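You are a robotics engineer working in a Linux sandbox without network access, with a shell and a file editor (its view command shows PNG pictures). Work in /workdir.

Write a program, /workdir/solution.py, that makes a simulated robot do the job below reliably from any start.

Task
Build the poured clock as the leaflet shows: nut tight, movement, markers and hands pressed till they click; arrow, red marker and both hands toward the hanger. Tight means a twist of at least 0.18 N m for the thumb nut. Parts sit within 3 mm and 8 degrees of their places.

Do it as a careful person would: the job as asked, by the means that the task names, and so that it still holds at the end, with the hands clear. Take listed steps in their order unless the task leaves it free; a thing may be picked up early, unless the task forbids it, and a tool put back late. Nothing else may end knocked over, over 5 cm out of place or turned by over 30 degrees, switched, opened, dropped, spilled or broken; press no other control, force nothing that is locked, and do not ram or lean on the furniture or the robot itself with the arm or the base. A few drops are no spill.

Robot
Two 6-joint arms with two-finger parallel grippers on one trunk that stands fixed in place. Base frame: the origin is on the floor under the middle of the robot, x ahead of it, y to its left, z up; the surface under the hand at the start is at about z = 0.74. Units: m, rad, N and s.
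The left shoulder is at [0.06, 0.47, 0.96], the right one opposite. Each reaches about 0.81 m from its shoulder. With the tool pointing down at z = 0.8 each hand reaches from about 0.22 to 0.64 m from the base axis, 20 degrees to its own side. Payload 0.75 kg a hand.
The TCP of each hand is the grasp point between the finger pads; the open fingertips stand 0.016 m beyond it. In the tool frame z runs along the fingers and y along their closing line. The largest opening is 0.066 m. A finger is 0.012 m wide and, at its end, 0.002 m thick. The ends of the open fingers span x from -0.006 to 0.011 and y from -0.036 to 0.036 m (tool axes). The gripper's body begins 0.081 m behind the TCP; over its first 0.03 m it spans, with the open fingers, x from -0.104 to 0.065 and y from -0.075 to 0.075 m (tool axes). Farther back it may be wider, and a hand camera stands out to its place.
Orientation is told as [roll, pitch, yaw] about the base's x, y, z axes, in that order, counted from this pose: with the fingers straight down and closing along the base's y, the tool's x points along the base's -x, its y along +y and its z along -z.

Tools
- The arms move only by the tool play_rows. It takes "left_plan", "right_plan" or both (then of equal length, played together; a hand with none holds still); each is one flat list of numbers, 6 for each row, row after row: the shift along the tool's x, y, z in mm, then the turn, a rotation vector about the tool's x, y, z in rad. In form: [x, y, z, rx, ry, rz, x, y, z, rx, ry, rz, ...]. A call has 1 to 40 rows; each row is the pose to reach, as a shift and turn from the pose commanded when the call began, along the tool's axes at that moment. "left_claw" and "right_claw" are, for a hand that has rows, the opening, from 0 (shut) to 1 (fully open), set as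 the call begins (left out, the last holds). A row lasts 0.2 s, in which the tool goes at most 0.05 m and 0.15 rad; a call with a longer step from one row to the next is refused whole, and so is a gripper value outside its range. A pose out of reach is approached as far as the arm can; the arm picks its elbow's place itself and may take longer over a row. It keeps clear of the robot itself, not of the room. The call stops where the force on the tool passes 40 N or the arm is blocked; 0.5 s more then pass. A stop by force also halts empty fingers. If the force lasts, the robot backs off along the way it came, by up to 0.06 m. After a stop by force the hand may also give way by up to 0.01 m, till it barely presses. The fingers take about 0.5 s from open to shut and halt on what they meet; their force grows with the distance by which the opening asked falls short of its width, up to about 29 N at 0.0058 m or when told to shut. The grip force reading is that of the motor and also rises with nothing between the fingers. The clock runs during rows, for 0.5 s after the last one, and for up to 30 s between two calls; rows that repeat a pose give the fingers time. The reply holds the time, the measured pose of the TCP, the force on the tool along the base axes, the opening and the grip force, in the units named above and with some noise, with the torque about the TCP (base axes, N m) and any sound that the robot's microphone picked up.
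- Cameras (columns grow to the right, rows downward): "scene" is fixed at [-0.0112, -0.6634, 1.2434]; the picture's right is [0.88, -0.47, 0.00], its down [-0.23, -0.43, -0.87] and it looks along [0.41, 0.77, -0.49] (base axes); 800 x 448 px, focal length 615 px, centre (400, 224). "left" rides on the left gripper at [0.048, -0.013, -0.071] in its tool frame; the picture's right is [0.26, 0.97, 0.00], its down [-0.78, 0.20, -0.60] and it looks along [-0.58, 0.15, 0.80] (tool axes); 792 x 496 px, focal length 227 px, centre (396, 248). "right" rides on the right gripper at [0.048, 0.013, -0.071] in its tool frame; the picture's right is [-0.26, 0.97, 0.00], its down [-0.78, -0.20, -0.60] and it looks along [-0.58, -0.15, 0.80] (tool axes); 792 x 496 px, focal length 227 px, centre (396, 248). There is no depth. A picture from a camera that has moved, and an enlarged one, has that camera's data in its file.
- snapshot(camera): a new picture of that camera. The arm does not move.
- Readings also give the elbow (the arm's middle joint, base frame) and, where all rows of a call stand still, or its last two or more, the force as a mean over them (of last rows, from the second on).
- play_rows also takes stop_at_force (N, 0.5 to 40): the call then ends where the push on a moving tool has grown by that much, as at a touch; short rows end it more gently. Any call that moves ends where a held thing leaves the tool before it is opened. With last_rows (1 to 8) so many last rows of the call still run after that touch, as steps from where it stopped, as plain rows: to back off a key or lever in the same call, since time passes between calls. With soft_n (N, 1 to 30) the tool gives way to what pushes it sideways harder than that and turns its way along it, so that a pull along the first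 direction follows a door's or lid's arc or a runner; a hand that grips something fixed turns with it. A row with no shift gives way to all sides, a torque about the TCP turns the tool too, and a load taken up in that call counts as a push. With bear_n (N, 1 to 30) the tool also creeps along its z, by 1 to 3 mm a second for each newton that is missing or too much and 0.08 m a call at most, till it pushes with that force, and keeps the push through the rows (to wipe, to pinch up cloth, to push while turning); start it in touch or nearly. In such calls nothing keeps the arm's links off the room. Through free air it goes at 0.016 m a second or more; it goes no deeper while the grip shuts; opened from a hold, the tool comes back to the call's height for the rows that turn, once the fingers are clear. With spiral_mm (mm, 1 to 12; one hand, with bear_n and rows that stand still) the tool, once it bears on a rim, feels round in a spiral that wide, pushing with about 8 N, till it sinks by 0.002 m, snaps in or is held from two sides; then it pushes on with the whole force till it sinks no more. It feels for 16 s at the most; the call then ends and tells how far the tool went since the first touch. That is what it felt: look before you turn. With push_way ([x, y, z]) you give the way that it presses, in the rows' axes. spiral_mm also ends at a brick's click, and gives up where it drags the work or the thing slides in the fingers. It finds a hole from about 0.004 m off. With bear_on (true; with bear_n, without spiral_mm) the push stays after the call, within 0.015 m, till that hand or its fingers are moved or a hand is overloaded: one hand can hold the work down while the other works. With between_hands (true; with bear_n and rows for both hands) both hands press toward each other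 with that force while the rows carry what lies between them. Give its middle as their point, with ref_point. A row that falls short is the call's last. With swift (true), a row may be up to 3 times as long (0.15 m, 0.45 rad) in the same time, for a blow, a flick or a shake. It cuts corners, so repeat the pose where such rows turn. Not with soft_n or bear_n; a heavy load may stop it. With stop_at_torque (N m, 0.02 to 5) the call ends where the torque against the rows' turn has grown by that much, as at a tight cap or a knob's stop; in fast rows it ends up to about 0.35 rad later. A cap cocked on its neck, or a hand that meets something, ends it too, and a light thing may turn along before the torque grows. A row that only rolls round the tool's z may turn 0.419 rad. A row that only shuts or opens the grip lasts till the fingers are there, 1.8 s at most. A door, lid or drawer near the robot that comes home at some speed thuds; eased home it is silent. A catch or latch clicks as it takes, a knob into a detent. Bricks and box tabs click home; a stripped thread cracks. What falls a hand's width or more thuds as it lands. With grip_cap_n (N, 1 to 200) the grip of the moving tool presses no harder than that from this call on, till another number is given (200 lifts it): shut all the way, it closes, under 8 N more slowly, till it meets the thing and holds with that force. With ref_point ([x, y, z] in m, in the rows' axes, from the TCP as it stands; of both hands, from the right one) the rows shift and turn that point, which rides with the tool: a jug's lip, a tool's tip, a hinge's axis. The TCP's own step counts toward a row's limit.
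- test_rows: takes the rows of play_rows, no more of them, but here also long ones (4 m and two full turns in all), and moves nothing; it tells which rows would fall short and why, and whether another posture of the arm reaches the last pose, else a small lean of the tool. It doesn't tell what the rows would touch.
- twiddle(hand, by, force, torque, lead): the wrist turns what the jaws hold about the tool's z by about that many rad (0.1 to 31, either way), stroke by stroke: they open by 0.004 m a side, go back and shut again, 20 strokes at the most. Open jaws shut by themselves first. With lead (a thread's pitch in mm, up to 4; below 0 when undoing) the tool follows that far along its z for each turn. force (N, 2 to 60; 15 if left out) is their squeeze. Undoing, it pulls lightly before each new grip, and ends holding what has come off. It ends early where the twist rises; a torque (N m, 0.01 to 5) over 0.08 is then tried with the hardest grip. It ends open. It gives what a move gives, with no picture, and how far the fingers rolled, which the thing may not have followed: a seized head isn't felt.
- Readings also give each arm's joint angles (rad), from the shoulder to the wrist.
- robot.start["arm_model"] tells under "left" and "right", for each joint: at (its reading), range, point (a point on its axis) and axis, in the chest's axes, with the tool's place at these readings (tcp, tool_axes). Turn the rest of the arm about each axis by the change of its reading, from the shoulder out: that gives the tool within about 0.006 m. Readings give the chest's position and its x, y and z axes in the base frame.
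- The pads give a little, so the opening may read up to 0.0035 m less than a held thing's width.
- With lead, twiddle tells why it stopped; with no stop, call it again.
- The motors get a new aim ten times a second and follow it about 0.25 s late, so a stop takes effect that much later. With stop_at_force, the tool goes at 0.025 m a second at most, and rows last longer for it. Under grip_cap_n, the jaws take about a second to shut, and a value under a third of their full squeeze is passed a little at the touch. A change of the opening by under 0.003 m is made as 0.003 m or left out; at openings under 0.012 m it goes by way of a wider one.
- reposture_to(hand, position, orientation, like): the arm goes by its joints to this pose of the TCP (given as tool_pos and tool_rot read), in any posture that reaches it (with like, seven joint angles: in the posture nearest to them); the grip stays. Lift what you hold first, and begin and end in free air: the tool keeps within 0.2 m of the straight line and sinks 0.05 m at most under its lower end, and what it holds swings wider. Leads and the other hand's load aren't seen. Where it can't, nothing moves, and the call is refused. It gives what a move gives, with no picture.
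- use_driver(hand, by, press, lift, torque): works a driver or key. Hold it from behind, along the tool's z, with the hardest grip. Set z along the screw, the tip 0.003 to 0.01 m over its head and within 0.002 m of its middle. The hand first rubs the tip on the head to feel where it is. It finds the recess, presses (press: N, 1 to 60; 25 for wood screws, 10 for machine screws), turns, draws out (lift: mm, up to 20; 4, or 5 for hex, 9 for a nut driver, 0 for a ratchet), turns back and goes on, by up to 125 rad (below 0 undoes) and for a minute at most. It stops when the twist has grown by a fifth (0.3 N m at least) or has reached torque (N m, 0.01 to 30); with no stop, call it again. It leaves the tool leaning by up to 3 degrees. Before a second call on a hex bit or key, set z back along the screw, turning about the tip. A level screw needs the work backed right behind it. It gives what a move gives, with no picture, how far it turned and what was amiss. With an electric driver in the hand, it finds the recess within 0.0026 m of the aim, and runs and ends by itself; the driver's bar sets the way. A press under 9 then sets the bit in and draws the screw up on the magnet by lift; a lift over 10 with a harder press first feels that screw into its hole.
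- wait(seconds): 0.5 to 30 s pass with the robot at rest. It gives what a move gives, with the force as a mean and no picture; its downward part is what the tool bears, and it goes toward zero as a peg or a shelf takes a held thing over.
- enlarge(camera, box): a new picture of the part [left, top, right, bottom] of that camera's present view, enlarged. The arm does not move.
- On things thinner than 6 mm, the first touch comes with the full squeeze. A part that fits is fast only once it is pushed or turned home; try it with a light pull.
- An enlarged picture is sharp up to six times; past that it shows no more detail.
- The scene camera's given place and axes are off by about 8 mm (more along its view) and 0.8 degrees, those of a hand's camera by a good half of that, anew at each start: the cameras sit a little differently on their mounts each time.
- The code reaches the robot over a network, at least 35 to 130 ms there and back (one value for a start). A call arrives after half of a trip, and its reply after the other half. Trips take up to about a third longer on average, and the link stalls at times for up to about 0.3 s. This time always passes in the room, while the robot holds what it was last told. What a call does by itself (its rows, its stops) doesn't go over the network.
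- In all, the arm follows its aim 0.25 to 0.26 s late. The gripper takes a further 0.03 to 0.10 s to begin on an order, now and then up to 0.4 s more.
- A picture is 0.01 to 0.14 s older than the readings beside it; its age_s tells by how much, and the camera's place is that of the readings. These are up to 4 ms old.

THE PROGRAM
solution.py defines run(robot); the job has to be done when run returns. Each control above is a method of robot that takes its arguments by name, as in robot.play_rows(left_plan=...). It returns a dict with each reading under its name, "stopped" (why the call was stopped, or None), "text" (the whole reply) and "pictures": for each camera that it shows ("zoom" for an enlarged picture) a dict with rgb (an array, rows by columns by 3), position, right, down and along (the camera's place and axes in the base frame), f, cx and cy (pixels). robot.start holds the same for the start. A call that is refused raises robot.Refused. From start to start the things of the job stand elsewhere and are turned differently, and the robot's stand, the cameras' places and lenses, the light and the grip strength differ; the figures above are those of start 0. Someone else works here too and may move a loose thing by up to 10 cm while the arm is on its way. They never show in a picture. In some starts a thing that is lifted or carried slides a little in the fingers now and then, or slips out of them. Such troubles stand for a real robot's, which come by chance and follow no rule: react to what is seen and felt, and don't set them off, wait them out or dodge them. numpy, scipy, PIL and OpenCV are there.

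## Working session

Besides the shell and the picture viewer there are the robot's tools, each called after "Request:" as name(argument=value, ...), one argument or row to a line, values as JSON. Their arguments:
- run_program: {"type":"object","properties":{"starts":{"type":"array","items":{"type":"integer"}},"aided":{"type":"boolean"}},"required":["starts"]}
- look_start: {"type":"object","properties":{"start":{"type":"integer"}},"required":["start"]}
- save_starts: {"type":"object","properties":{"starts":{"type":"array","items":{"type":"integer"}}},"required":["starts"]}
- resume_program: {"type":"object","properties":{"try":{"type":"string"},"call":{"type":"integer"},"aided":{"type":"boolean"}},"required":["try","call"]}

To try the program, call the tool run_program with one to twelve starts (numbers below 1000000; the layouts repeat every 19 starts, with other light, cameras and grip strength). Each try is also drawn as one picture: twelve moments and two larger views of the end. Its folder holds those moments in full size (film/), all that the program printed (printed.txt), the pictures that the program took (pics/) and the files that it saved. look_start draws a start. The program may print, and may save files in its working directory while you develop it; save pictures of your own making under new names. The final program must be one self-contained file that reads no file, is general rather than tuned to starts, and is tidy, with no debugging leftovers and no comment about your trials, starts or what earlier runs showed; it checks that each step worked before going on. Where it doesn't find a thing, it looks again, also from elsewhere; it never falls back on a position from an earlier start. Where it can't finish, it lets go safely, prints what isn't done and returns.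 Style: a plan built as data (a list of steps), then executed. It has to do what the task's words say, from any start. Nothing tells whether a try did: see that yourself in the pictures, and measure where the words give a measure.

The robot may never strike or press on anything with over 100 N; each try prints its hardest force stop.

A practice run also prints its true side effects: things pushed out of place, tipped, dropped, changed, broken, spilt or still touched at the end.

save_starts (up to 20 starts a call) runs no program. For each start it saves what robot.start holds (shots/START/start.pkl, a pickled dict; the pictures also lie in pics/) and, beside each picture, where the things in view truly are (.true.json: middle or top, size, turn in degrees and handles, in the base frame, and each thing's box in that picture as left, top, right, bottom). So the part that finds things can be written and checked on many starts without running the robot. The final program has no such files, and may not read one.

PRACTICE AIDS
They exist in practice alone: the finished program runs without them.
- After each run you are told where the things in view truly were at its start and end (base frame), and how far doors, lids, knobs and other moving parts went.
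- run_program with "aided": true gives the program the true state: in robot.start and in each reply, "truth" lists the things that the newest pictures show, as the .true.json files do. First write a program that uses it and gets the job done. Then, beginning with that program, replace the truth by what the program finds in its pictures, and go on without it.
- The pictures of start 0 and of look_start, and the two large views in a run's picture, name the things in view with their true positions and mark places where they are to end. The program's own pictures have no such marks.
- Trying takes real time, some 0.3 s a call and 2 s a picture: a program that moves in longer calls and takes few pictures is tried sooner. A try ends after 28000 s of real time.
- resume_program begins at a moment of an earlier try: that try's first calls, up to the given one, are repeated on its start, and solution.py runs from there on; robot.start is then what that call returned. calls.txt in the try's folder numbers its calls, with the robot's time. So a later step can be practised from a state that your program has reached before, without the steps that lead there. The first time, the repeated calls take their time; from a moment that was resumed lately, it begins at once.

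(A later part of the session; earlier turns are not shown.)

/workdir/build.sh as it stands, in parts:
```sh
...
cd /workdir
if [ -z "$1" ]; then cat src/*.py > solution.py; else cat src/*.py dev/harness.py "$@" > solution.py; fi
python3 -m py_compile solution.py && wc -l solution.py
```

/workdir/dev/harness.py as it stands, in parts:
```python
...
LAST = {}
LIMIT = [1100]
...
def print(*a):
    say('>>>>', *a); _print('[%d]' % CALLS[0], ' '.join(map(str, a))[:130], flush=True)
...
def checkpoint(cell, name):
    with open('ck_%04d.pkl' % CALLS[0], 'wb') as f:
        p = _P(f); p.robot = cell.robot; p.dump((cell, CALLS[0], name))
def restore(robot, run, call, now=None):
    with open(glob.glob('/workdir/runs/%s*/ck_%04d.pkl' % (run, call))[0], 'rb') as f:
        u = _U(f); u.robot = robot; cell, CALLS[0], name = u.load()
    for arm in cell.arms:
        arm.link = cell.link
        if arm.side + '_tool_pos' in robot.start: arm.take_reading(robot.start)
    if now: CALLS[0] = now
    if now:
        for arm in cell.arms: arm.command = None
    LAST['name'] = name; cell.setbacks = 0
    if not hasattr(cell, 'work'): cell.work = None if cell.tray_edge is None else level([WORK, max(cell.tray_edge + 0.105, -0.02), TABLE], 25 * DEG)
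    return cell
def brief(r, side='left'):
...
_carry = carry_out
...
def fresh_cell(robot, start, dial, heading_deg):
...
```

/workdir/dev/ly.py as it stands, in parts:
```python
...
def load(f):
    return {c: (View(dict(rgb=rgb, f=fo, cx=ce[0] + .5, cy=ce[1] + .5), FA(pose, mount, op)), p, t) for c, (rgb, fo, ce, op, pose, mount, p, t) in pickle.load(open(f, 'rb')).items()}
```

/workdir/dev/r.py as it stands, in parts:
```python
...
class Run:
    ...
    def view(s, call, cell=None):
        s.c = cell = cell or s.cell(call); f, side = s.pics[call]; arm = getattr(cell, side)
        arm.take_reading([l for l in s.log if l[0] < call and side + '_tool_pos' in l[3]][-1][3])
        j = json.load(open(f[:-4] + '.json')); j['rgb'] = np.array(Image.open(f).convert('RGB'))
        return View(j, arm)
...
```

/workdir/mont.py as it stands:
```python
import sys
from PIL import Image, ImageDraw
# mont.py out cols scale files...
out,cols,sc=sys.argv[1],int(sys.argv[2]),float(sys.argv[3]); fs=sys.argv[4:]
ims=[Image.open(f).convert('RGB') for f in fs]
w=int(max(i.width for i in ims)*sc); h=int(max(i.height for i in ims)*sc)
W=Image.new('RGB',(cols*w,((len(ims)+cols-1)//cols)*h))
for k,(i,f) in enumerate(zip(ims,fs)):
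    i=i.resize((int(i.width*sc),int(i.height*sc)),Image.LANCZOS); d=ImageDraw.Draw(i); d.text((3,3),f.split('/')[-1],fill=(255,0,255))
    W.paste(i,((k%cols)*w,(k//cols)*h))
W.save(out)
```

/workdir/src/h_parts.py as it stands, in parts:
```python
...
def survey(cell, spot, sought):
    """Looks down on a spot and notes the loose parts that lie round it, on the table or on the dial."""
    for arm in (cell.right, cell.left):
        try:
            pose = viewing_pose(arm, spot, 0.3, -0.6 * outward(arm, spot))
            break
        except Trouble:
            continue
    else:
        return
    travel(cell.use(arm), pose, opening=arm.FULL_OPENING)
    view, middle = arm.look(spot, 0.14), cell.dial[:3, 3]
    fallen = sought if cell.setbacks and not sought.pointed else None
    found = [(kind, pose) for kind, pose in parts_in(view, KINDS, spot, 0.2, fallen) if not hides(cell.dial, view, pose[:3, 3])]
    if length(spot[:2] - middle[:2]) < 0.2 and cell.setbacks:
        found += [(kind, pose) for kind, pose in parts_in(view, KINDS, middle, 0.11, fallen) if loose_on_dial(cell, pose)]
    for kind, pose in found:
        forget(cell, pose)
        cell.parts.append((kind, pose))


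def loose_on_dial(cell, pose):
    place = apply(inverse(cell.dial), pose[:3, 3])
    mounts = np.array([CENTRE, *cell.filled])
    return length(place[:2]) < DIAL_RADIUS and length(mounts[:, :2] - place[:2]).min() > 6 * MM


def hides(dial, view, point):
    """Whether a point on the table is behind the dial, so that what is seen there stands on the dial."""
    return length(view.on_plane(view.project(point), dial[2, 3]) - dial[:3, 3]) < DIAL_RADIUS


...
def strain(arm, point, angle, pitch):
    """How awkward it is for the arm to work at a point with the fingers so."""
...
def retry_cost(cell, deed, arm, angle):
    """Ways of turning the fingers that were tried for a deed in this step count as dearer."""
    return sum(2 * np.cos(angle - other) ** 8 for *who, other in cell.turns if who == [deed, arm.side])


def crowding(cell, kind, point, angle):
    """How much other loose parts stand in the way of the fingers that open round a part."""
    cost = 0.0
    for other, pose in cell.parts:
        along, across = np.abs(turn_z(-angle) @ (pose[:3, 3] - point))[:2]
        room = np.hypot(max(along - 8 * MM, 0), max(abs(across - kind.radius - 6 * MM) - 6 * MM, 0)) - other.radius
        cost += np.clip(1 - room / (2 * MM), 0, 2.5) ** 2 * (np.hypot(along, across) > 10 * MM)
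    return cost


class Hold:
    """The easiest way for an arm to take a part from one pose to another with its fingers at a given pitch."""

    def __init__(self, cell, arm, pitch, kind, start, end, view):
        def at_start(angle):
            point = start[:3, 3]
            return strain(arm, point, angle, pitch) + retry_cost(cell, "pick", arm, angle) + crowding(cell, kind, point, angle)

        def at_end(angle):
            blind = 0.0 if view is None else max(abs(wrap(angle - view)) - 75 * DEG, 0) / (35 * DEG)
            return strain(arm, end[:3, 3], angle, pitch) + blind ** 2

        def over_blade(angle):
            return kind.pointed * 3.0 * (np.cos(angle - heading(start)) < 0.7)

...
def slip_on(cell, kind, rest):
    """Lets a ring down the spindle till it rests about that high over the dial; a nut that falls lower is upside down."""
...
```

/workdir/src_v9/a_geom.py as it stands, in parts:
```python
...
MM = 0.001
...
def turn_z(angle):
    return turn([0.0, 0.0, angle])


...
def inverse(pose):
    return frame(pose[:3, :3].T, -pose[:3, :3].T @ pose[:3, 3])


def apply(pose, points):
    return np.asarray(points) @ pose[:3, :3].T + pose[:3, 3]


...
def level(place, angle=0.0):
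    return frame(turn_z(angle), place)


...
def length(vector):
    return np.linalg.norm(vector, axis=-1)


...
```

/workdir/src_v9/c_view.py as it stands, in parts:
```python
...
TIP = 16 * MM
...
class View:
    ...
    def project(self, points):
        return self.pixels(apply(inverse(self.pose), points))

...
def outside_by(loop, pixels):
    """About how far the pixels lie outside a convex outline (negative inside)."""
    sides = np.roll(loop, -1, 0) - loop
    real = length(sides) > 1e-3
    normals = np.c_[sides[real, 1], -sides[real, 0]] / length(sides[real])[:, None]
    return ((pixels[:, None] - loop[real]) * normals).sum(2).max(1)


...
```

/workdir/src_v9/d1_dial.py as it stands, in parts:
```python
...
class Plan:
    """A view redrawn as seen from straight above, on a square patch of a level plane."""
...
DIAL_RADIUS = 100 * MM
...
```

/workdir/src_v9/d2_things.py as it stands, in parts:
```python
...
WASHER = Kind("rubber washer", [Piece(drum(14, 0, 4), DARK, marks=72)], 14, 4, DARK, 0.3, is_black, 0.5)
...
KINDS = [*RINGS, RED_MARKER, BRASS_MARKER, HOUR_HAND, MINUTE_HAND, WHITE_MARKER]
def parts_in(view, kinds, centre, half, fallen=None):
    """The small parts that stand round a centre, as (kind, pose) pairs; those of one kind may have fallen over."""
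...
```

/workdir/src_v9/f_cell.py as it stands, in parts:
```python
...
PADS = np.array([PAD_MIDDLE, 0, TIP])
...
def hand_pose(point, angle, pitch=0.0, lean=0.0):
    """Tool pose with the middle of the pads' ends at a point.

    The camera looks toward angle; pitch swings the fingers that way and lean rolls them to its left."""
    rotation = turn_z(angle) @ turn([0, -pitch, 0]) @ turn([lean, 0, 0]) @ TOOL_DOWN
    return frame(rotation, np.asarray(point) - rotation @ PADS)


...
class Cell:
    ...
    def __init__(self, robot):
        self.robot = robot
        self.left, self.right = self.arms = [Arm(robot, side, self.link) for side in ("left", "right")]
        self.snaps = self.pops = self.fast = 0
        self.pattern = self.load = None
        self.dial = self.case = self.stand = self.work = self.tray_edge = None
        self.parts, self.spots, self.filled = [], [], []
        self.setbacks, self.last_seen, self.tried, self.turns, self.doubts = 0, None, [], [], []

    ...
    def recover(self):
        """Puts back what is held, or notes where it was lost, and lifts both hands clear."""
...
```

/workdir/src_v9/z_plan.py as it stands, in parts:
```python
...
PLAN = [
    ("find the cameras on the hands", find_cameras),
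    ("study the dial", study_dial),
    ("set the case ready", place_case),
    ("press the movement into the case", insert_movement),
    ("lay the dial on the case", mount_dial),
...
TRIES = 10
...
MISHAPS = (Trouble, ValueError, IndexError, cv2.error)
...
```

```bash
cd /workdir && cat src/c_view.py | sed -n 1,305p
```

```text
# ---------------------------------------------------------------- pictures and outline fitting

TIP = 16 * MM
PAD_MIDDLE = 2.7 * MM
# Each finger as convex blocks. A row (a, b, c, d) means a * x + b * out + c * back <= d, with
# out counted outward from the pad's end and back counted from the fingertip, in mm.
FINGER_BLOCKS = [
    np.array([[1, 0, -0.204, 7.7], [-1, 0, -0.359, 2.2], [0, -1, 0.099, 0], [0, 1, -0.427, 1.6],
              [0, 0, -1, 0], [0, 0, 1, 66]]),
    np.array([[1, 0, 0, 25.3], [-1, 0, 0, 26], [0, -1, 0, -7.8], [0, 1, -0.24, 12.5],
              [1, 0, -0.84, -25.9], [0, 0, -1, -52], [0, 0, 1, 85]]),
]


def sample(image, pixels):
    pixels = np.asarray(pixels, np.float32)
    if pixels.ndim == 2:
        return sample(image, pixels[None])[0]
    return cv2.remap(image, pixels[..., 0], pixels[..., 1], cv2.INTER_LINEAR, borderMode=cv2.BORDER_REPLICATE)


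def behind_fingers(eye, points, opening, margin):
    """Which points (tool frame) the fingers hide from the eye."""
    hidden = np.zeros(len(points), bool)
    for side in (1, -1):
        start, ends = (np.stack([p[..., 0], side * p[..., 1] - opening / 2, TIP - p[..., 2]], -1) / MM
                       for p in (eye, points))
        for block in FINGER_BLOCKS:
            rate = (ends - start) @ block[:, :3].T
            room = block[:, 3] + margin / MM - block[:, :3] @ start
            meet = room / np.where(np.abs(rate) < 1e-9, 1e-9, rate)
            enter = np.where(rate < 0, meet, 0).max(1)
            leave = np.where(rate >= 0, meet, 1).min(1)
            hidden |= enter < np.minimum(leave, 1)
    return hidden


class View:
    """A picture from a hand's camera, with the arm's state when it was taken."""

    def __init__(self, picture, arm):
        self.arm, self.opening, self.joints = arm, arm.opening, arm.joints
        self.rgb = np.ascontiguousarray(picture["rgb"])
        self.image = cv2.GaussianBlur(self.rgb.astype(np.float32), (0, 0), 0.7)
        self.focal = picture["f"]
        self.centre = np.array([picture["cx"], picture["cy"]]) - 0.5
        self.size = np.array(self.rgb.shape[1::-1])

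    @property
    def tool(self):
        return self.arm.tool_at(self.joints)

    @property
    def pose(self):
        return self.tool @ self.arm.mount

    def softened(self, angle):
        """The picture blurred for sampling at steps of the given angle."""
        blur = 0.4 * angle * self.focal
        return cv2.GaussianBlur(self.image, (0, 0), np.sqrt(blur ** 2 - 0.49)) if blur > 0.9 else self.image

    def pixels(self, points):
        """Where points given in the camera's frame fall in the picture."""
        return points[..., :2] / np.maximum(points[..., 2:], 1e-4) * self.focal + self.centre

    def project(self, points):
        return self.pixels(apply(inverse(self.pose), points))

    def rays(self, pixels):
        flat = (np.asarray(pixels, float) - self.centre) / self.focal
        return np.concatenate([flat, np.ones_like(flat[..., :1])], -1)

    def on_plane(self, pixels, height):
        pose = self.pose
        rays = self.rays(pixels) @ pose[:3, :3].T
        return pose[:3, 3] + rays * (height - pose[2, 3]) / np.minimum(rays[..., 2:], -1e-3)

    def shows(self, points, margin=0.7 * MM, border=4):
        """Which points (camera's frame) are in the picture and clear of the fingers."""
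        pixels = self.pixels(points)
        inside = (points[:, 2] > 0.01) & ((pixels > border) & (pixels < self.size - 1 - border)).all(1)
        mount = self.arm.mount
        return inside & ~behind_fingers(mount[:3, 3], apply(mount, points), self.opening, margin)

    def scan(self, pixels, normals, reach):
        """Colours along the normals, and the offsets (pixels) they belong to."""
        offsets = np.arange(-np.ceil(reach) - 2, np.ceil(reach) + 2.1, 0.5)
        return offsets, sample(self.image, pixels[:, None] + offsets[None, :, None] * normals[:, None])

    def edges(self, pixels, normals, reach, tones):
        """Offset and strength of the likeliest edge along each normal.

        A tone is a colour direction in which the inside exceeds the outside; zero means any change."""
        offsets, plain = self.scan(pixels, normals, reach)
        colours = np.log(plain + 25)
        change = colours[:, :-4] - colours[:, 4:]
        mean = change.mean(2, keepdims=True)
        free = np.sqrt(mean[..., 0] ** 2 + 2 * ((change - mean) ** 2).sum(2))
        strength = np.where(tones.any(1)[:, None], (change * tones[:, None]).sum(2), free)
        strength *= np.sqrt(np.exp(colours[:, 2:-2]).mean(2) / 150)
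        offsets = offsets[2:-2]
        peak = (strength[:, 1:-1] >= strength[:, :-2]) & (strength[:, 1:-1] >= strength[:, 2:])
        merit = np.where(peak, np.sqrt(np.maximum(strength[:, 1:-1], 0)), 0)
        best = (merit * np.exp(-0.5 * (offsets[1:-1] / reach) ** 2)).argmax(1) + 1
        rows = np.arange(len(best))
        found = np.where(peak[rows, best - 1], strength[rows, best], 0)
        change = plain[:, :-4] - plain[:, 4:]
        steepness = (change * change[rows, best][:, None]).sum(2)
        for _ in range(2):
            best = np.clip(best + np.argmax([steepness[rows, best + k] for k in (-1, 0, 1)], 0) - 1, 1, len(offsets) - 2)
        before, at, after = (steepness[rows, best + k] for k in (-1, 0, 1))
        return offsets[best] + np.clip(0.25 * (before - after) / np.minimum(before - 2 * at + after, -1e-6), -0.25, 0.25), found


ANY = np.zeros(3)
LIGHT = np.ones(3) / 3
DARK = -LIGHT
WARM = np.array([0.7, 0.3, -1.0])
RED = np.array([1.0, -0.5, -0.5])
COOL = np.array([-1.0, 0.3, 0.7])


class Piece:
    """A convex piece of a thing. A solid one hides the pieces listed before it."""

    def __init__(self, corners, tone=ANY, solid=True, marks=40, keep=None):
        self.corners = np.array(corners, float) * MM
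        self.tone, self.solid, self.marks, self.keep = tone, solid, marks, keep

    def outline(self, view, pose):
        """Marks on the outline (thing's frame), their outward normals and the outline itself (picture)."""
        pixels = view.pixels(apply(pose, self.corners))
        order = cv2.convexHull(pixels.astype(np.float32), clockwise=False, returnPoints=False).ravel()
        loop, corners = pixels[order], self.corners[order]
        sides = np.roll(loop, -1, 0) - loop
        spans = np.maximum(length(sides), 1e-9)
        run = np.r_[0, np.cumsum(spans)]
        along = (np.arange(self.marks) + 0.5) / max(self.marks, 1) * run[-1]
        k = np.clip(np.searchsorted(run, along) - 1, 0, len(loop) - 1)
        share = ((along - run[k]) / spans[k])[:, None]
        points = corners[k] + share * (np.roll(corners, -1, 0) - corners)[k]
        return points, np.c_[sides[k, 1], -sides[k, 0]] / spans[k, None], loop


def shaded(shape):
    """A shape whose white pieces need not be lighter than what is round them, as in the hand's shadow."""
    return [Piece(piece.corners / MM, ANY, piece.solid, piece.marks, piece.keep) if piece.tone is LIGHT else piece for piece in shape]


def outside_by(loop, pixels):
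    """About how far the pixels lie outside a convex outline (negative inside)."""
    sides = np.roll(loop, -1, 0) - loop
    real = length(sides) > 1e-3
    normals = np.c_[sides[real, 1], -sides[real, 0]] / length(sides[real])[:, None]
    return ((pixels[:, None] - loop[real]) * normals).sum(2).max(1)


def marks_of(view, shape, pose, covers):
    """The visible marks of a shape whose pose in the camera's frame is given."""
    marks = []
    covers = [(loop, 2.0) for loop in covers]
    for piece in reversed(shape):
        points, normals, loop = piece.outline(view, pose)
        if len(points):
            seen = apply(pose, points)
            keep = view.shows(seen)
            if piece.keep:
                keep &= piece.keep(points / MM)
            for cover, margin in covers:
                keep &= outside_by(cover, view.pixels(seen)) > margin
            marks.append((points[keep], normals[keep], np.tile(piece.tone, (keep.sum(), 1))))
        if piece.solid:
            covers.append((loop, 1.0))
    return [np.vstack(column) for column in zip(*marks)]


def loops_of(view, shape, pose):
    """The outlines of a thing's solid pieces, for use as covers."""
    return [piece.outline(view, pose)[2] for piece in shape if piece.solid]


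def pixel_rates(view, pose, points):
    """How the points' pixels change with a nudge of the pose (camera's frame)."""
    seen = apply(pose, points)
    x, y, z = seen.T
    rates = view.focal / z[:, None, None] * np.stack([np.c_[z / z, 0 * z, -x / z], np.c_[0 * z, z / z, -y / z]], 1)
    return np.concatenate([rates, np.cross((seen - pose[:3, 3])[:, None], rates)], 2)


def belief(spread, axes=np.eye(3)):
    """Information matrix for standard deviations (mm, then degrees) along the given axes."""
    turned = in_axes(axes)
    return turned @ np.diag(1 / (np.array(spread) * np.repeat([MM, DEG], 3)) ** 2) @ turned.T


class Sighting:
    """A thing as found in a view: its pose in the camera's frame, how sure and how well it fits."""

    def __init__(self, view, local, information, quality, count):
        self.view, self.local, self.information = view, local, information
        self.quality, self.count = quality, count

    @property
    def pose(self):
        return self.view.pose @ self.local

    @property
    def in_hand(self):
        return self.view.arm.mount @ self.local


def fit_outline(view, shape, start, expected, prior, slack, covers=()):
    """Moves a shape (camera's frame) till its outline lies on the picture's edges."""
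    pose, data = start, np.zeros((6, 6))
    reach = max(slack * view.focal / max(start[2, 3], 0.03), 2.0)
    least = max(1.5, 0.25 * MM * view.focal / max(start[2, 3], 0.03))
    for last_round in range(-8, 1):
        points, normals, tones = marks_of(view, shape, pose, covers)
        if len(points) < 8:
            return Sighting(view, pose, data, 0.0, 0)
        pixels = view.pixels(apply(pose, points))
        offsets, strength = view.edges(pixels, normals, reach, tones)
        found = pixels + offsets[:, None] * normals
        trust = np.clip((strength - 0.02) / 0.1, 0, 1)
        for _ in range(3):
            miss = ((found - view.pixels(apply(pose, points))) * normals).sum(1)
            rates = (pixel_rates(view, pose, points) * normals[:, :, None]).sum(1)
            weight = trust / (1 + (miss / (0.4 * reach)) ** 2) ** 2 / (0.5 * reach) ** 2
            data = rates.T @ (rates * weight[:, None])
            pose = nudged(pose, np.linalg.solve(data + prior, rates.T @ (weight * miss) + prior @ gap(pose, expected)))
        if reach <= least and last_round > -5:
            break
        reach = max(reach * 0.6, least)
    good = (np.abs(miss) < 0.6 * least) & (strength > 0.04)
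    return Sighting(view, pose, data, good.mean(), int(good.sum()))


def fit_points(view, points, pixels, start, prior, blur):
    """The pose that puts the points on the pixels, its information matrix and which points agree."""
    pose = start
    for spread in blur * np.array([20, 10, 5, 2.5, 1.5, 1, 1]):
        miss = pixels - view.pixels(apply(pose, points))
        rates = pixel_rates(view, pose, points).reshape(-1, 6)
        weight = np.repeat(1 / (1 + (length(miss) / (2 * spread)) ** 2) ** 2 / blur ** 2, 2)
        data = rates.T @ (rates * weight[:, None])
        pose = nudged(pose, np.linalg.solve(data + prior, rates.T @ (weight * miss.ravel()) + prior @ gap(pose, start)))
    return pose, data, length(miss) < 3 * blur


def fit_placed(view, shape, guess, spread, slack, covers=()):
    """Fits a thing whose place in the room is roughly known; spread is along the room's axes."""
    camera = view.pose
    local = inverse(camera) @ guess
    return fit_outline(view, shape, local, local, belief(spread, camera[:3, :3].T), slack, covers)


def finger_marks(opening, eye):
    """Points on the fingers' outlines (tool frame), their edges' directions, and points inside."""
    marks = []
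    for side in (1, -1):
        near, far, outer = (np.array([x * MM, side * (opening / 2 + out * MM), TIP])
                            for x, out in ((7.7, 0), (-2.2, 0), (7.7, 1.6)))
        lines = [(outer, 0.03 * np.array([0.204, side * 0.427, -1]), 14), (near, outer - near, 2)]
        if side * (eye[1] - near[1]) > 0.099 * (TIP - eye[2]):
            lines.append((near, 0.03 * np.array([0.204, side * 0.099, -1]), 14))
        else:
            lines += [(near, far - near, 8), (far, 0.03 * np.array([-0.359, side * 0.099, -1]), 14)]
        for start, span, count in lines:
            for share in (np.arange(count) + 0.7) / (count + 0.4):
                marks.append((start + share * span, span, (0.002, side * (opening / 2 + 0.005), 0)))
    return [np.array(column) for column in zip(*marks)]


def find_mount(view, nominal):
    """The camera's true pose on the gripper, from the outlines of the open fingers."""
    points, spans, inner = finger_marks(view.opening, nominal[:3, 3])

    def in_picture(pose):
        pixels = view.pixels(apply(pose, points))
        along = view.pixels(apply(pose, points + 0.01 * spans)) - pixels
        normals = np.c_[along[:, 1], -along[:, 0]] / length(along)[:, None]
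        return pixels, normals * np.sign(((pixels - view.pixels(apply(pose, inner))) * normals).sum(1))[:, None]

    def contrast(pose):
        pixels, normals = in_picture(pose)
        return (sample(shade, pixels + 4 * normals) - sample(shade, pixels - 4 * normals)).sum()

    shade = cv2.GaussianBlur(np.clip(view.image.max(2), 70, 130), (0, 0), 1.5)
    expected = inverse(nominal)
    pose = max((inverse(shifted(nominal, shift)) for shift in np.mgrid[-14:15:2, -14:15:2, -16:17:4].reshape(3, -1).T * MM),
               key=contrast)
    prior = belief([4, 4, 4, 0.3, 0.3, 0.3])
    for reach in (6, 4, 3, 2, 2):
        pixels, normals = in_picture(pose)
        offsets, strength = view.edges(pixels, normals, reach, np.tile(DARK, (len(pixels), 1)))
        found = pixels + offsets[:, None] * normals
        for _ in range(4):
            miss = ((found - view.pixels(apply(pose, points))) * normals).sum(1)
            rates = (pixel_rates(view, pose, points) * normals[:, :, None]).sum(1)
            weight = (strength > 0.15) / (1 + (miss / (0.25 * reach)) ** 2) ** 2 / (0.2 * reach) ** 2
            pose = nudged(pose, np.linalg.solve(rates.T @ (rates * weight[:, None]) + prior,
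                                                rates.T @ (weight * miss) + prior @ gap(pose, expected)))
    return inverse(pose), ((np.abs(miss) < 0.6) & (strength > 0.15)).mean()
```

```bash
cd /workdir && ls runs/071_start125/pics/*.png | sort -V | awk -F/ '{print $NF}' | tr '\n' ' '; python3 mont.py pics/m125.png 3 0.6 $(ls runs/071_start125/pics/*.png | sort -V | tail -30 | head -12)
```

```text
000_left.png 000_right.png 000_scene.png 006_left.png 008_zoom.png 010_left.png 013_left.png 016_left.png 018_zoom.png 021_left.png 023_zoom.png 025_zoom.png 028_zoom.png 030_left.png 033_zoom.png 035_left.png 046_zoom.png 048_left.png 050_zoom.png 053_zoom.png 055_zoom.png 062_left.png 071_zoom.png 073_left.png 076_left.png 081_left.png 084_left.png 087_left.png 089_left.png 092_left.png 094_left.png 099_zoom.png 103_zoom.png 105_right.png 108_right.png 110_right.png 114_zoom.png 118_zoom.png 120_zoom.png 134_zoom.png 137_zoom.png 140_zoom.png 143_zoom.png 148_zoom.png 151_zoom.png 154_zoom.png 157_zoom.png 159_zoom.png 161_zoom.png 164_zoom.png 169_zoom.png 171_zoom.png 175_zoom.png 178_zoom.png 181_zoom.png 185_zoom.png 187_zoom.png 197_zoom.png 199_zoom.png 208_zoom.png 210_zoom.png 214_zoom.png 217_zoom.png 220_zoom.png 223_zoom.png 226_zoom.png 231_zoom.png 233_zoom.png 236_zoom.png 239_zoom.png 241_zoom.png 243_zoom.png 251_zoom.png 253_zoom.png 256_zoom.png 259_zoom.png 270_zoom.png 272_zoom.png 275_zoom.png 279_zoom.png 283_zoom.png 285_zoom.png 288_zoom.png 292_zoom.png 295_zoom.png 298_zoom.png 302_zoom.png 310_zoom.png 312_zoom.png 315_zoom.png 318_zoom.png 321_zoom.png 324_zoom.png 327_zoom.png 
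```

View /workdir/pics/m125.png

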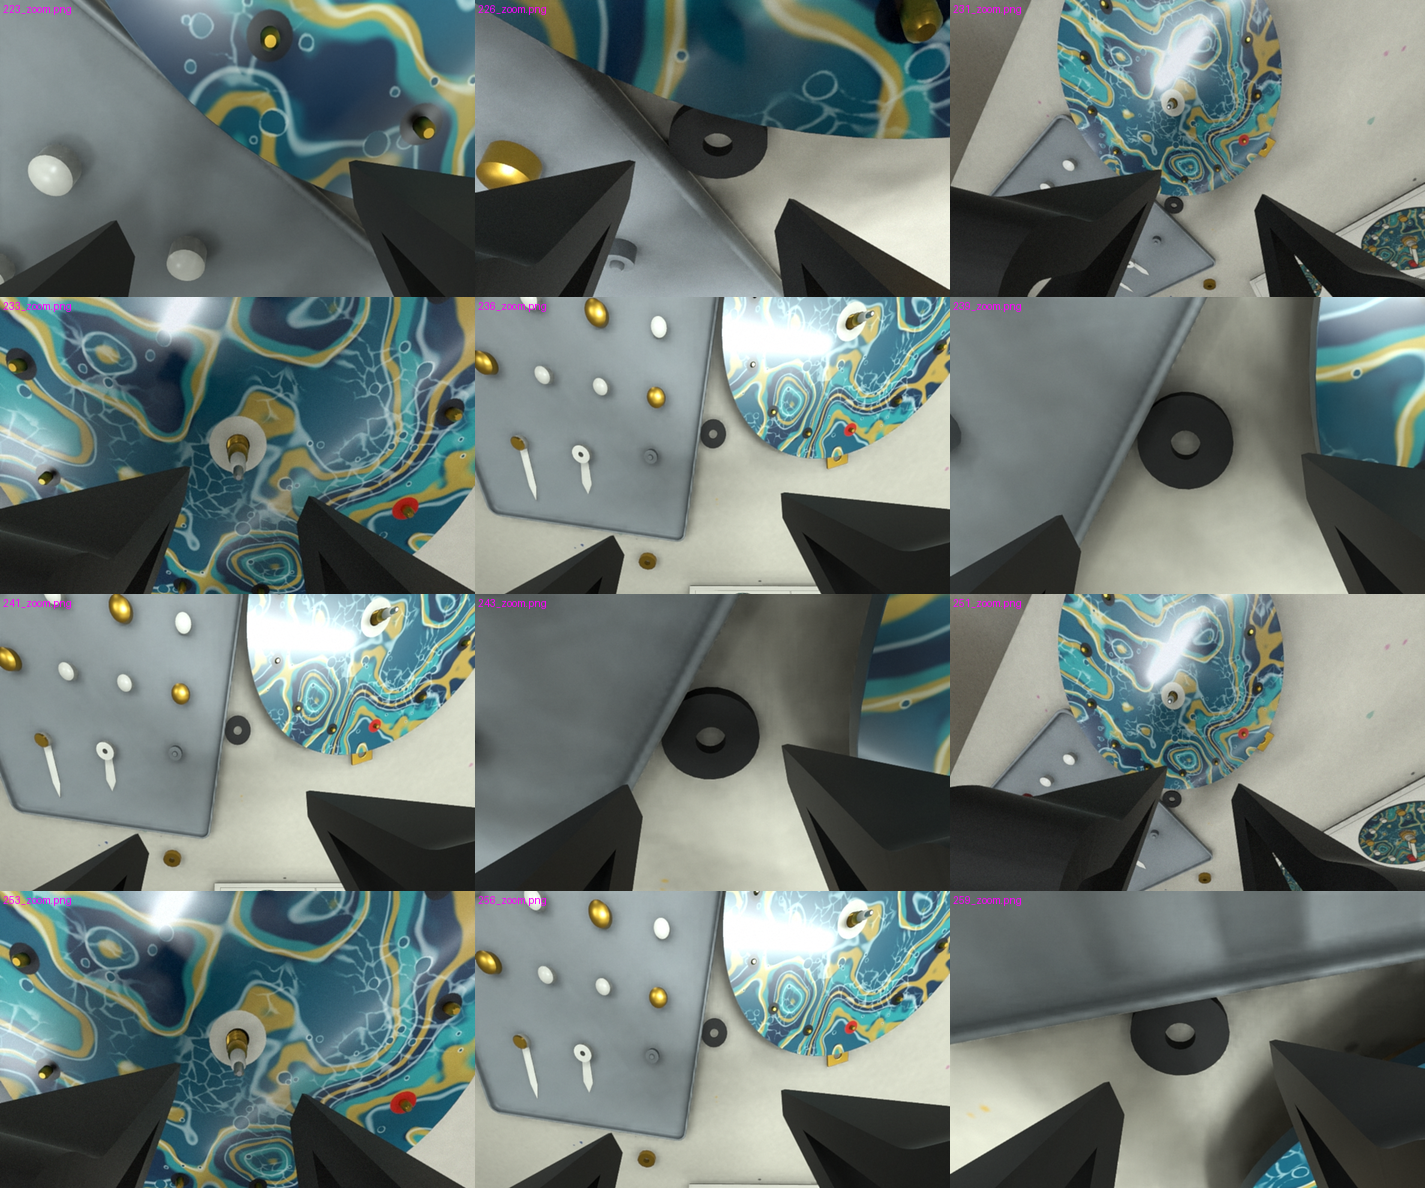

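```bash
cd /workdir && for b in 047 054 059 060 066 071 075; do for d in runs/${b}_start*; do grep -h ': ' $d/printed.txt | grep -v '^end\|end; sim' | sed -E 's/^\[[0-9]+\] //' | cut -c1-110 | sed -E 's/ at [0-9]+//; s/row [0-9]+/row N/; s/\((left|right) hand\)//; s/; the comm.*//; s/; th?e?$//' | sort -u; done; done | cut -c1-95 | sort | uniq -c | sort -rn; ls -d runs/{047,054,059,060,066,071,075}_start* | wc -l
```

```text
     12 lay the dial on the case: stopped in row N : the held thing left the tool
      8 tighten the thumb nut: the nut slides out of the fingers
      8 press on the white marker: the white marker is no longer where it was
      6 press the movement into the case: the movement is no longer where it was
      5 press on the hour hand: the hour hand has turned in the fingers
      4 slip on the thumb nut: the thumb nut is no longer where it was
      4 press on the brass marker: the brass marker is no longer where it was
      3 press the movement into the case: stopped in row N : the held thing left the tool
      2 slip on the washer: the rubber washer is no longer where it was
      2 slip on the washer: stopped in row N : the held thing left the tool
      2 slip on the thumb nut: stopped in row N : the held thing left the tool
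      2 set the case ready: stopped in row N : the held thing left the tool
      2 press on the white marker: the white marker is not in its place
      2 press on the white marker: the fingers missed what they were to take
      2 press on the red marker: the red marker is not in its place
      2 press on the minute hand: the minute hand has turned in the fingers
      2 Not done: slip on the thumb nut; tighten the thumb nut; press on the red marker; press on the b
      1 solution.py:584: RuntimeWarning: divide by zero encountered in log
      1 slip on the washer: the fingers missed what they were to take
      1 slip on the washer: the fingers meet something on their way down
      1 slip on the thumb nut: the thumb nut is out of reach
      1 slip on the thumb nut: the thumb nut is not on the spindle
      1 slip on the thumb nut: no thumb nut is to be found
      1 set the case ready: the case is no longer where it was
      1 press on the white marker: the fingers meet something on their way down
      1 press on the red marker: the red marker is no longer where it was
      1 press on the minute hand: the minute hand is not in its place
      1 press on the minute hand: the minute hand is no longer where it was
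      1 press on the minute hand: the minute hand had to be turned
      1 press on the minute hand: no minute hand is to be found
      1 press on the hour hand: the hour hand had to be turned
      1 lay the dial on the case: the fingers meet something on their way down
      1 lay the dial on the case: the dial is not to be seen
      1 lay the dial on the case: the dial does not go over the spindle
      1 lay the dial on the case: stopped in row N : the arm was blocked (arm near the robot's body); t
      1 Not done: slip on the washer; slip on the thumb nut; tighten the thumb nut; press on the red ma
      1 Not done: press on the white marker; press on the white marker at 5; press on the white marker 
      1 Not done: press on the minute hand
      1 Not done: press on the hour hand; press on the minute hand
      1 Not done: lay the dial on the case; bring the arms into line; slip on the washer; slip on the t
84
```

```bash
cd /workdir && cat src/a_geom.py | sed -n 1,118p; sed -n 1,60p src/d1_dial.py; python3 - <<'E'
import json,glob
for f in sorted(glob.glob('/workdir/shots/125/pics/*.true.json')):
    j=json.load(open(f))
    for t in (j if isinstance(j,list) else j.get('things',j)):
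        if 'tray' in t['name'] or 'stand' in t['name'] or 'leaf' in t['name']: print(f,t)
E
```

```text
"""Builds the poured clock with two soft arms, guided by the cameras on the hands."""
import itertools

import cv2
import numpy as np
from scipy.spatial.transform import Rotation

MM = 0.001
DEG = np.pi / 180
UP = np.array([0.0, 0.0, 1.0])
TOOL_DOWN = np.diag([-1.0, 1.0, -1.0])


class Trouble(Exception):
    """Something did not go as it should; the step may be tried again."""


# ---------------------------------------------------------------- geometry

def turn(vector):
    return cv2.Rodrigues(np.asarray(vector, float))[0]


def turn_z(angle):
    return turn([0.0, 0.0, angle])


def turn_of(matrix):
    return Rotation.from_matrix(matrix).as_rotvec()


def frame(rotation=np.eye(3), place=(0.0, 0.0, 0.0)):
    pose = np.eye(4)
    pose[:3, :3], pose[:3, 3] = rotation, place
    return pose


def inverse(pose):
    return frame(pose[:3, :3].T, -pose[:3, :3].T @ pose[:3, 3])


def apply(pose, points):
    return np.asarray(points) @ pose[:3, :3].T + pose[:3, 3]


def shifted(pose, shift):
    return frame(pose[:3, :3], pose[:3, 3] + shift)


def raised(pose, height):
    return shifted(pose, height * UP)


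def nudged(pose, step):
    """The pose after a shift and a turn about its own origin, both along the outer axes."""
    return frame(turn(step[3:]) @ pose[:3, :3], pose[:3, 3] + step[:3])


def gap(pose, goal):
    """The step that nudges pose into goal."""
    return np.r_[goal[:3, 3] - pose[:3, 3], turn_of(goal[:3, :3] @ pose[:3, :3].T)]


def heading(pose):
    return np.arctan2(pose[1, 0], pose[0, 0])


def tilt(pose):
    return np.arccos(np.clip(pose[2, 2], -1, 1))


def level(place, angle=0.0):
    return frame(turn_z(angle), place)


def levelled(pose, height):
    return level([pose[0, 3], pose[1, 3], height], heading(pose))


def level_at(pose):
    return levelled(pose, pose[2, 3])


def resting(pose):
    """A thing that seems nearly level is taken to stand flat."""
    return level_at(pose) if tilt(pose) < 4 * DEG else pose


def wrap(angle):
    return (angle + np.pi) % (2 * np.pi) - np.pi


def bearing(vector):
    return np.arctan2(vector[1], vector[0])


def way(angle):
    return np.array([np.cos(angle), np.sin(angle), 0.0])


def length(vector):
    return np.linalg.norm(vector, axis=-1)


def cross_matrix(v):
    return np.array([[0, -v[2], v[1]], [v[2], 0, -v[0]], [-v[1], v[0], 0]])


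def lever(offset):
    """Maps a shift and turn at one point to the shift and turn at a point offset from it."""
    matrix = np.eye(6)
    matrix[:3, 3:] = -cross_matrix(offset)
    return matrix


def in_axes(rotation):
    return np.kron(np.eye(2), rotation)


# ---------------------------------------------------------------- searching a plane

class Plan:
    """A view redrawn as seen from straight above, on a square patch of a level plane."""

    def __init__(self, view, centre, half, step):
        ticks = np.arange(-half, half + step / 2, step)
        self.step = step
        self.points = centre + np.stack([*np.meshgrid(ticks, ticks), np.zeros((len(ticks),) * 2)], -1)
        seen = apply(inverse(view.pose), self.points)
        self.valid = view.shows(seen.reshape(-1, 3), margin=1.5 * MM).reshape(seen.shape[:2])
        self.colours = np.log(sample(view.softened(step / length(seen[len(ticks) // 2, len(ticks) // 2])), view.pixels(seen)) + 12)

    def excess(self, tone):
        """By how much each point shows a tone more than most do."""
        values = self.colours @ tone
        return values - np.median(values[self.valid] if self.valid.any() else values)

    def mean(self, values, inner, outer):
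        """Mean of the values over a ring round each point, and the share of that ring that is seen."""
        size = int(outer / self.step) + 1
        radii = np.hypot(*np.mgrid[-size:size + 1, -size:size + 1]) * self.step
        kernel = ((radii >= inner) & (radii <= outer)).astype(np.float32)
        total, share = (cv2.filter2D(layer.astype(np.float32), -1, kernel / kernel.sum(), borderType=cv2.BORDER_CONSTANT)
                        for layer in (values * self.valid, self.valid))
        return total / np.maximum(share, 1e-3), share

    def discs(self, values, radius, least, seen_share, around=1.35):
        """Centres of discs in which the values exceed those around, the clearest first."""
        inside, share = self.mean(values, 0, 0.9 * radius)
        outside, rim_share = self.mean(values, 1.05 * radius, around * radius)
        score = np.where((share > seen_share) & (rim_share > 0.6 * seen_share), (inside - outside) * np.minimum(1, 0.7 + share / 2), 0)
        width = 2 * int(radius / self.step) + 1
        peaks = (score > least) & (score >= cv2.dilate(score, np.ones((width, width), np.uint8)))
        return self.points[peaks][np.argsort(-score[peaks])]


def colours_at(view, pose, points):
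    """Logarithmic colours at points (mm) of a thing whose pose in the camera's frame is given, and which are seen."""
    seen = apply(pose, np.asarray(points) * MM)
    return np.log(sample(view.image, view.pixels(seen)) + 12), view.shows(seen)


def best_heading(view, pose, spots, beside, tone, cap=0.3):
    """Turns a thing about its axis to where its spots show the tone more than those beside them; also tells how clearly."""
    angles = np.arange(-180, 180) * DEG
    (inside, shown), (outside, bare) = (colours_at(view, pose, np.vstack([points @ turn_z(angle).T for angle in angles]))
                                        for points in (spots, beside))
    seen = (shown & bare).reshape(len(angles), -1)
    scores = (np.clip((inside - outside) @ tone / cap, -1, 1).reshape(seen.shape) * seen).sum(1) / np.sqrt(seen.sum(1) + 8)
    scores = sum(np.roll(scores, k) for k in range(-2, 3)) / 5
    return pose @ frame(turn_z(angles[scores.argmax()])), scores.max()


def ring(radius, height, count=36, at=(0.0, 0.0)):
    angles = np.arange(count) * 2 * np.pi / count
    return np.c_[at[0] + radius * np.cos(angles), at[1] + radius * np.sin(angles), np.full(count, float(height))]
```

```bash
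cd /workdir && cp -r src src_v10a && python3 - <<'E'
p='src/h_parts.py'; s=open(p).read()
s=s.replace('''    found = [(kind, pose) for kind, pose in parts_in(view, KINDS, spot, 0.2, fallen) if not hides(cell.dial, view, pose[:3, 3])]
''','''    found = [(kind, pose) for kind, pose in parts_in(view, KINDS, spot, 0.2, fallen) if not hides(cell.dial, view, pose[:3, 3])]
    if cell.setbacks:
        cell.edges = np.vstack([np.zeros((0, 3)), *(edges_round(view, kind, pose) for kind, pose in found if kind is sought)])
''')
s=s.replace('''def loose_on_dial(cell, pose):''','''def edges_round(view, kind, pose):
    """Points beside a part at which the ground shows a sharp edge, as it does at the tray's rim."""
    plan = Plan(view, pose[:3, 3], kind.radius + 12 * MM, 1 * MM)
    points = plan.points[plan.valid & (np.hypot(*np.gradient(plan.colours, axis=(0, 1))).max(2) > 0.06)]
    outline = kind.hull.outline(view, inverse(view.pose) @ pose)[2]
    return points[outside_by(outline, view.project(points)) > 2 * MM * view.focal / length((view.pose - pose)[:3, 3])]


def loose_on_dial(cell, pose):''')
a=s.index('def crowding('); b=s.index('class Hold:')
s=s[:a]+'''def crowding(cell, kind, point, angle):
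    """How much other loose parts and edges in the ground are in the way of the fingers that open round a part."""
    along, across = np.abs((cell.edges - point) @ turn_z(angle)).T[:2]
    cost = min(np.sum((along < 7 * MM) & (np.abs(across - kind.radius - 4 * MM) < 5 * MM)) / 10, 4)
    for other, pose in cell.parts:
        along, across = np.abs(turn_z(-angle) @ (pose[:3, 3] - point))[:2]
        room = np.hypot(max(along - 8 * MM, 0), max(abs(across - kind.radius - 6 * MM) - 6 * MM, 0)) - other.radius
        cost += np.clip(1 - room / (2 * MM), 0, 2.5) ** 2 * (np.hypot(along, across) > 10 * MM)
    return cost


def grazing(dial, kind, tool):
    """How much the dial is in the way of the fingers that come down round a part beside it, or of the camera's view."""
    if apply(tool, PADS)[2] > dial[2, 3] - 12 * MM:
        return 0.0
    back, out = np.arange(0, 50, 4)[:, None, None] * MM, kind.radius + 7 * MM
    tips = np.array([[x * MM, side * out, TIP] for x in (7.7, -2.2) for side in (1, -1)] + [[kind.radius / 2, 0, TIP]])
    flares = np.array([[x, side * 0.427, -1] for x in (0.204, -0.359) for side in (1, -1)] + [[0.44, 0, -1]])
    points = apply(inverse(dial) @ tool, tips + back * flares)
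    room = length(points[points[..., 2] < 2 * MM][:, :2]).min() - DIAL_RADIUS
    return max(2 * MM - room, 0) / (1.5 * MM)


'''+s[b:]
s=s.replace('''            return strain(arm, point, angle, pitch) + retry_cost(cell, "pick", arm, angle) + crowding(cell, kind, point, angle)
''','''            tight = crowding(cell, kind, point, angle) + grazing(cell.dial, kind, hand_pose(point, angle, pitch))
            return strain(arm, point, angle, pitch) + retry_cost(cell, "pick", arm, angle) + tight
''')
open(p,'w').write(s)
p='src/f_cell.py'; s=open(p).read()
s=s.replace("self.parts, self.spots, self.filled = [], [], []","self.parts, self.spots, self.filled, self.edges = [], [], [], np.zeros((0, 3))")
open(p,'w').write(s)
p='dev/harness.py'; s=open(p).read()
s=s.replace("    LAST['name'] = name; cell.setbacks = 0\n","    LAST['name'] = name; cell.setbacks = 0\n    if not hasattr(cell, 'edges'): cell.edges = np.zeros((0, 3))\n")
open(p,'w').write(s)
E
cat > dev/w1.py <<'E'
def experiment(robot):
    LIMIT[0] = 900
    cell = fresh_cell(robot, 125, (0.335, 0.039), 23)
    cell.tray_edge = -0.066; cell.fast = cell.snaps = 1
    _carry(cell, *PLAN[5])
    checkpoint(cell, 6)
    cell.last_seen, cell.tried, cell.turns, cell.doubts = level([0.425, -0.06, 0.8]), [], [], []
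    for attempt in range(1, TRIES):
        try:
            cell.setbacks = attempt
            slip_on(cell, WASHER, 0.0); print('DONE'); break
        except MISHAPS as trouble:
            print(trouble)
        checkpoint(cell, 6)
        cell.recover()
E
./build.sh dev/w1.py; sed -n '100,110p' runs/071_start125/calls.txt
```

```text
2659 solution.py
100 155.1 s enlarge
101 156.2 s play_rows
102 157.2 s play_rows
103 158.0 s play_rows
104 158.8 s play_rows
105 160.6 s play_rows
106 163.3 s play_rows
107 164.1 s reposture_to
108 165.1 s play_rows
109 166.1 s play_rows
110 169.2 s play_rows
```

Request:
resume_program(
  try="071_start125",
  call=109,
  aided=true,
)

```text
start 125: the program ran to its end; ended at 275 s after 62 calls; force stops 0; side effects: none; picture: runs/076_start125/film.png
truly, at the start (base frame, m): clock case middle [0.466, 0.062, 0.753], turned 82.0 degrees; poured dial middle [0.46, 0.442, 0.792], turned -81.0 degrees; rubber washer middle [0.452, -0.127, 0.754], turned 85.0 degrees; clock movement middle [0.304, 0.417, 0.771], turned -81.0 degrees; thumb nut middle [0.6, -0.14, 0.744], turned -91.0 degrees; twelve marker middle [0.288, -0.213, 0.75], turned 85.0 degrees; hour marker middle [0.333, -0.269, 0.75], turned 85.0 degrees; hour marker middle [0.298, -0.109, 0.75], turned 85.0 degrees; quarter marker middle [0.343, -0.166, 0.75], turned 85.0 degrees; hour marker middle [0.388, -0.222, 0.75], turned 85.0 degrees; hour marker middle [0.283, -0.265, 0.75], turned 85.0 degrees; quarter marker middle [0.397, -0.119, 0.75], turned 85.0 degrees; hour marker middle [0.293, -0.161, 0.75], turned 85.0 degrees; hour marker middle [0.338, -0.218, 0.75], turned 85.0 degrees; quarter marker middle [0.383, -0.274, 0.75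], turned 85.0 degrees; hour marker middle [0.347, -0.114, 0.75], turned 85.0 degrees
truly, at the end (base frame, m): clock case middle [0.356, 0.046, 0.753], turned -67.0 degrees; poured dial middle [0.335, 0.037, 0.77], turned -67.0 degrees; rubber washer middle [0.335, 0.037, 0.774], turned 29.0 degrees; clock movement middle [0.33, 0.035, 0.775], turned -67.0 degrees; thumb nut middle [0.6, -0.14, 0.744], turned -91.0 degrees; twelve marker middle [0.287, -0.215, 0.75], turned 85.0 degrees; hour marker middle [0.332, -0.271, 0.75], turned 85.0 degrees; hour marker middle [0.296, -0.111, 0.75], turned 85.0 degrees; quarter marker middle [0.342, -0.167, 0.75], turned 85.0 degrees; hour marker middle [0.387, -0.224, 0.75], turned 85.0 degrees; hour marker middle [0.283, -0.266, 0.75], turned 85.0 degrees; quarter marker middle [0.396, -0.12, 0.75], turned 85.0 degrees; hour marker middle [0.292, -0.163, 0.75], turned 85.0 degrees; hour marker middle [0.337, -0.219, 0.75], turned 85.0 degrees; quarter marker middle [0.382, -0.275, 0.75], turned 85.0 degrees; hour marker middle [0.346, -0.116, 0.75], turned 85.0 degrees
[268] DONE
[268] end; sim 275 real 197 s
```

```bash
cd /workdir && grep -v 'out of reach\|dial \[' runs/076_start125/log.txt | cut -c1-300; python3 mont.py pics/m.png 3 0.6 $(ls runs/076_start125/pics/*.png | sort -V | tail -12)
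```

```text
[206 0s]    mount [-2.1 -2.5  1.8] mm [-0.1  0.2  0.4] deg q0.93
[206 0s]    mount [-1.5  2.3  2.5] mm [ 0.3 -0.3  0.3] deg q0.88
[219 188s]    errors left [  0.   -1.9   3.6   2.   -0.4 -13.8   0.    0.    0.1]
[229 208s]    errors right [ -0.1  -2.4   3.7 -13.9   2.6 -20.2   0.   -0.    0.3]
[236 218s]    spot rubber washer None q0.14 | true rubber washer [0.426, -0.067] h158 t32 z[0.738, 0.76]
[239 224s]    fallen rubber washer [424.8 -67.3 745.6] h-15.0 t39.5 lean -118 q1.00 | true rubber washer [0.426, -0.067] h158 t32 z[0.738, 0.76]
[239 224s]    survey [ 0.425 -0.06   0.744] br(339,-166,743) ho(450,-201,748) th(595,-140,744) wh(389,-170,747) br(395,-119,741) wh(384,-221,746) wh(345,-113,748) ru(424,-67,745 t39)
[241 234s]    NEAR rubber washer [424.6 -68.8 746.8] h18.6 t32.1 lean 85 q1.00 | true rubber washer [0.426, -0.067] h158 t32 z[0.738, 0.76]
[246 242s]    PUSHED OVER rubber washer [424.6 -68.8 746.8] h18.6 t32.1
[248 244s]    fallen rubber washer [416.  -64.2 781.4] h10.2 t32.2 lean -43 q0.72 | true rubber washer [0.425, -0.061] h157 t0 z[0.74, 0.744]
[248 244s]    survey [ 0.426  -0.0538  0.744 ] ru(422,-62,747) ho(451,-202,747) br(340,-167,742) th(595,-140,744) wh(390,-170,746) wh(385,-222,746) br(395,-120,742) wh(345,-114,747)
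[248 244s]    hold right pitch 12 first 80 last 60 cost 0.4
[251 256s]    located [424.1 -61.6 740. ] h80.0 t0.0 moved [ 1.5  0.7 -7.2] | true rubber washer [0.425, -0.061] h157 t0 z[0.74, 0.744]
[256 261s]    take [0.6 0.5 0.7] mm [0.  0.2 0.1] deg F[1.0, 1.5, 0.5] w25.3
[258 264s]     refit [-2.4 -0.9  3.1] mm [  0.8 -15.6   1.1] deg q0.90 n45
[268 275s]    spot rubber washer [-0.1  0.5 -0.4] mm [-0.3  0.5 -0.2] deg q0.99 | true rubber washer [0.335, 0.037] h119 t0 z[0.772, 0.776]
[268 275s] >>>> DONE
[268 275s] >>>> end; sim 275 real 197 s
```

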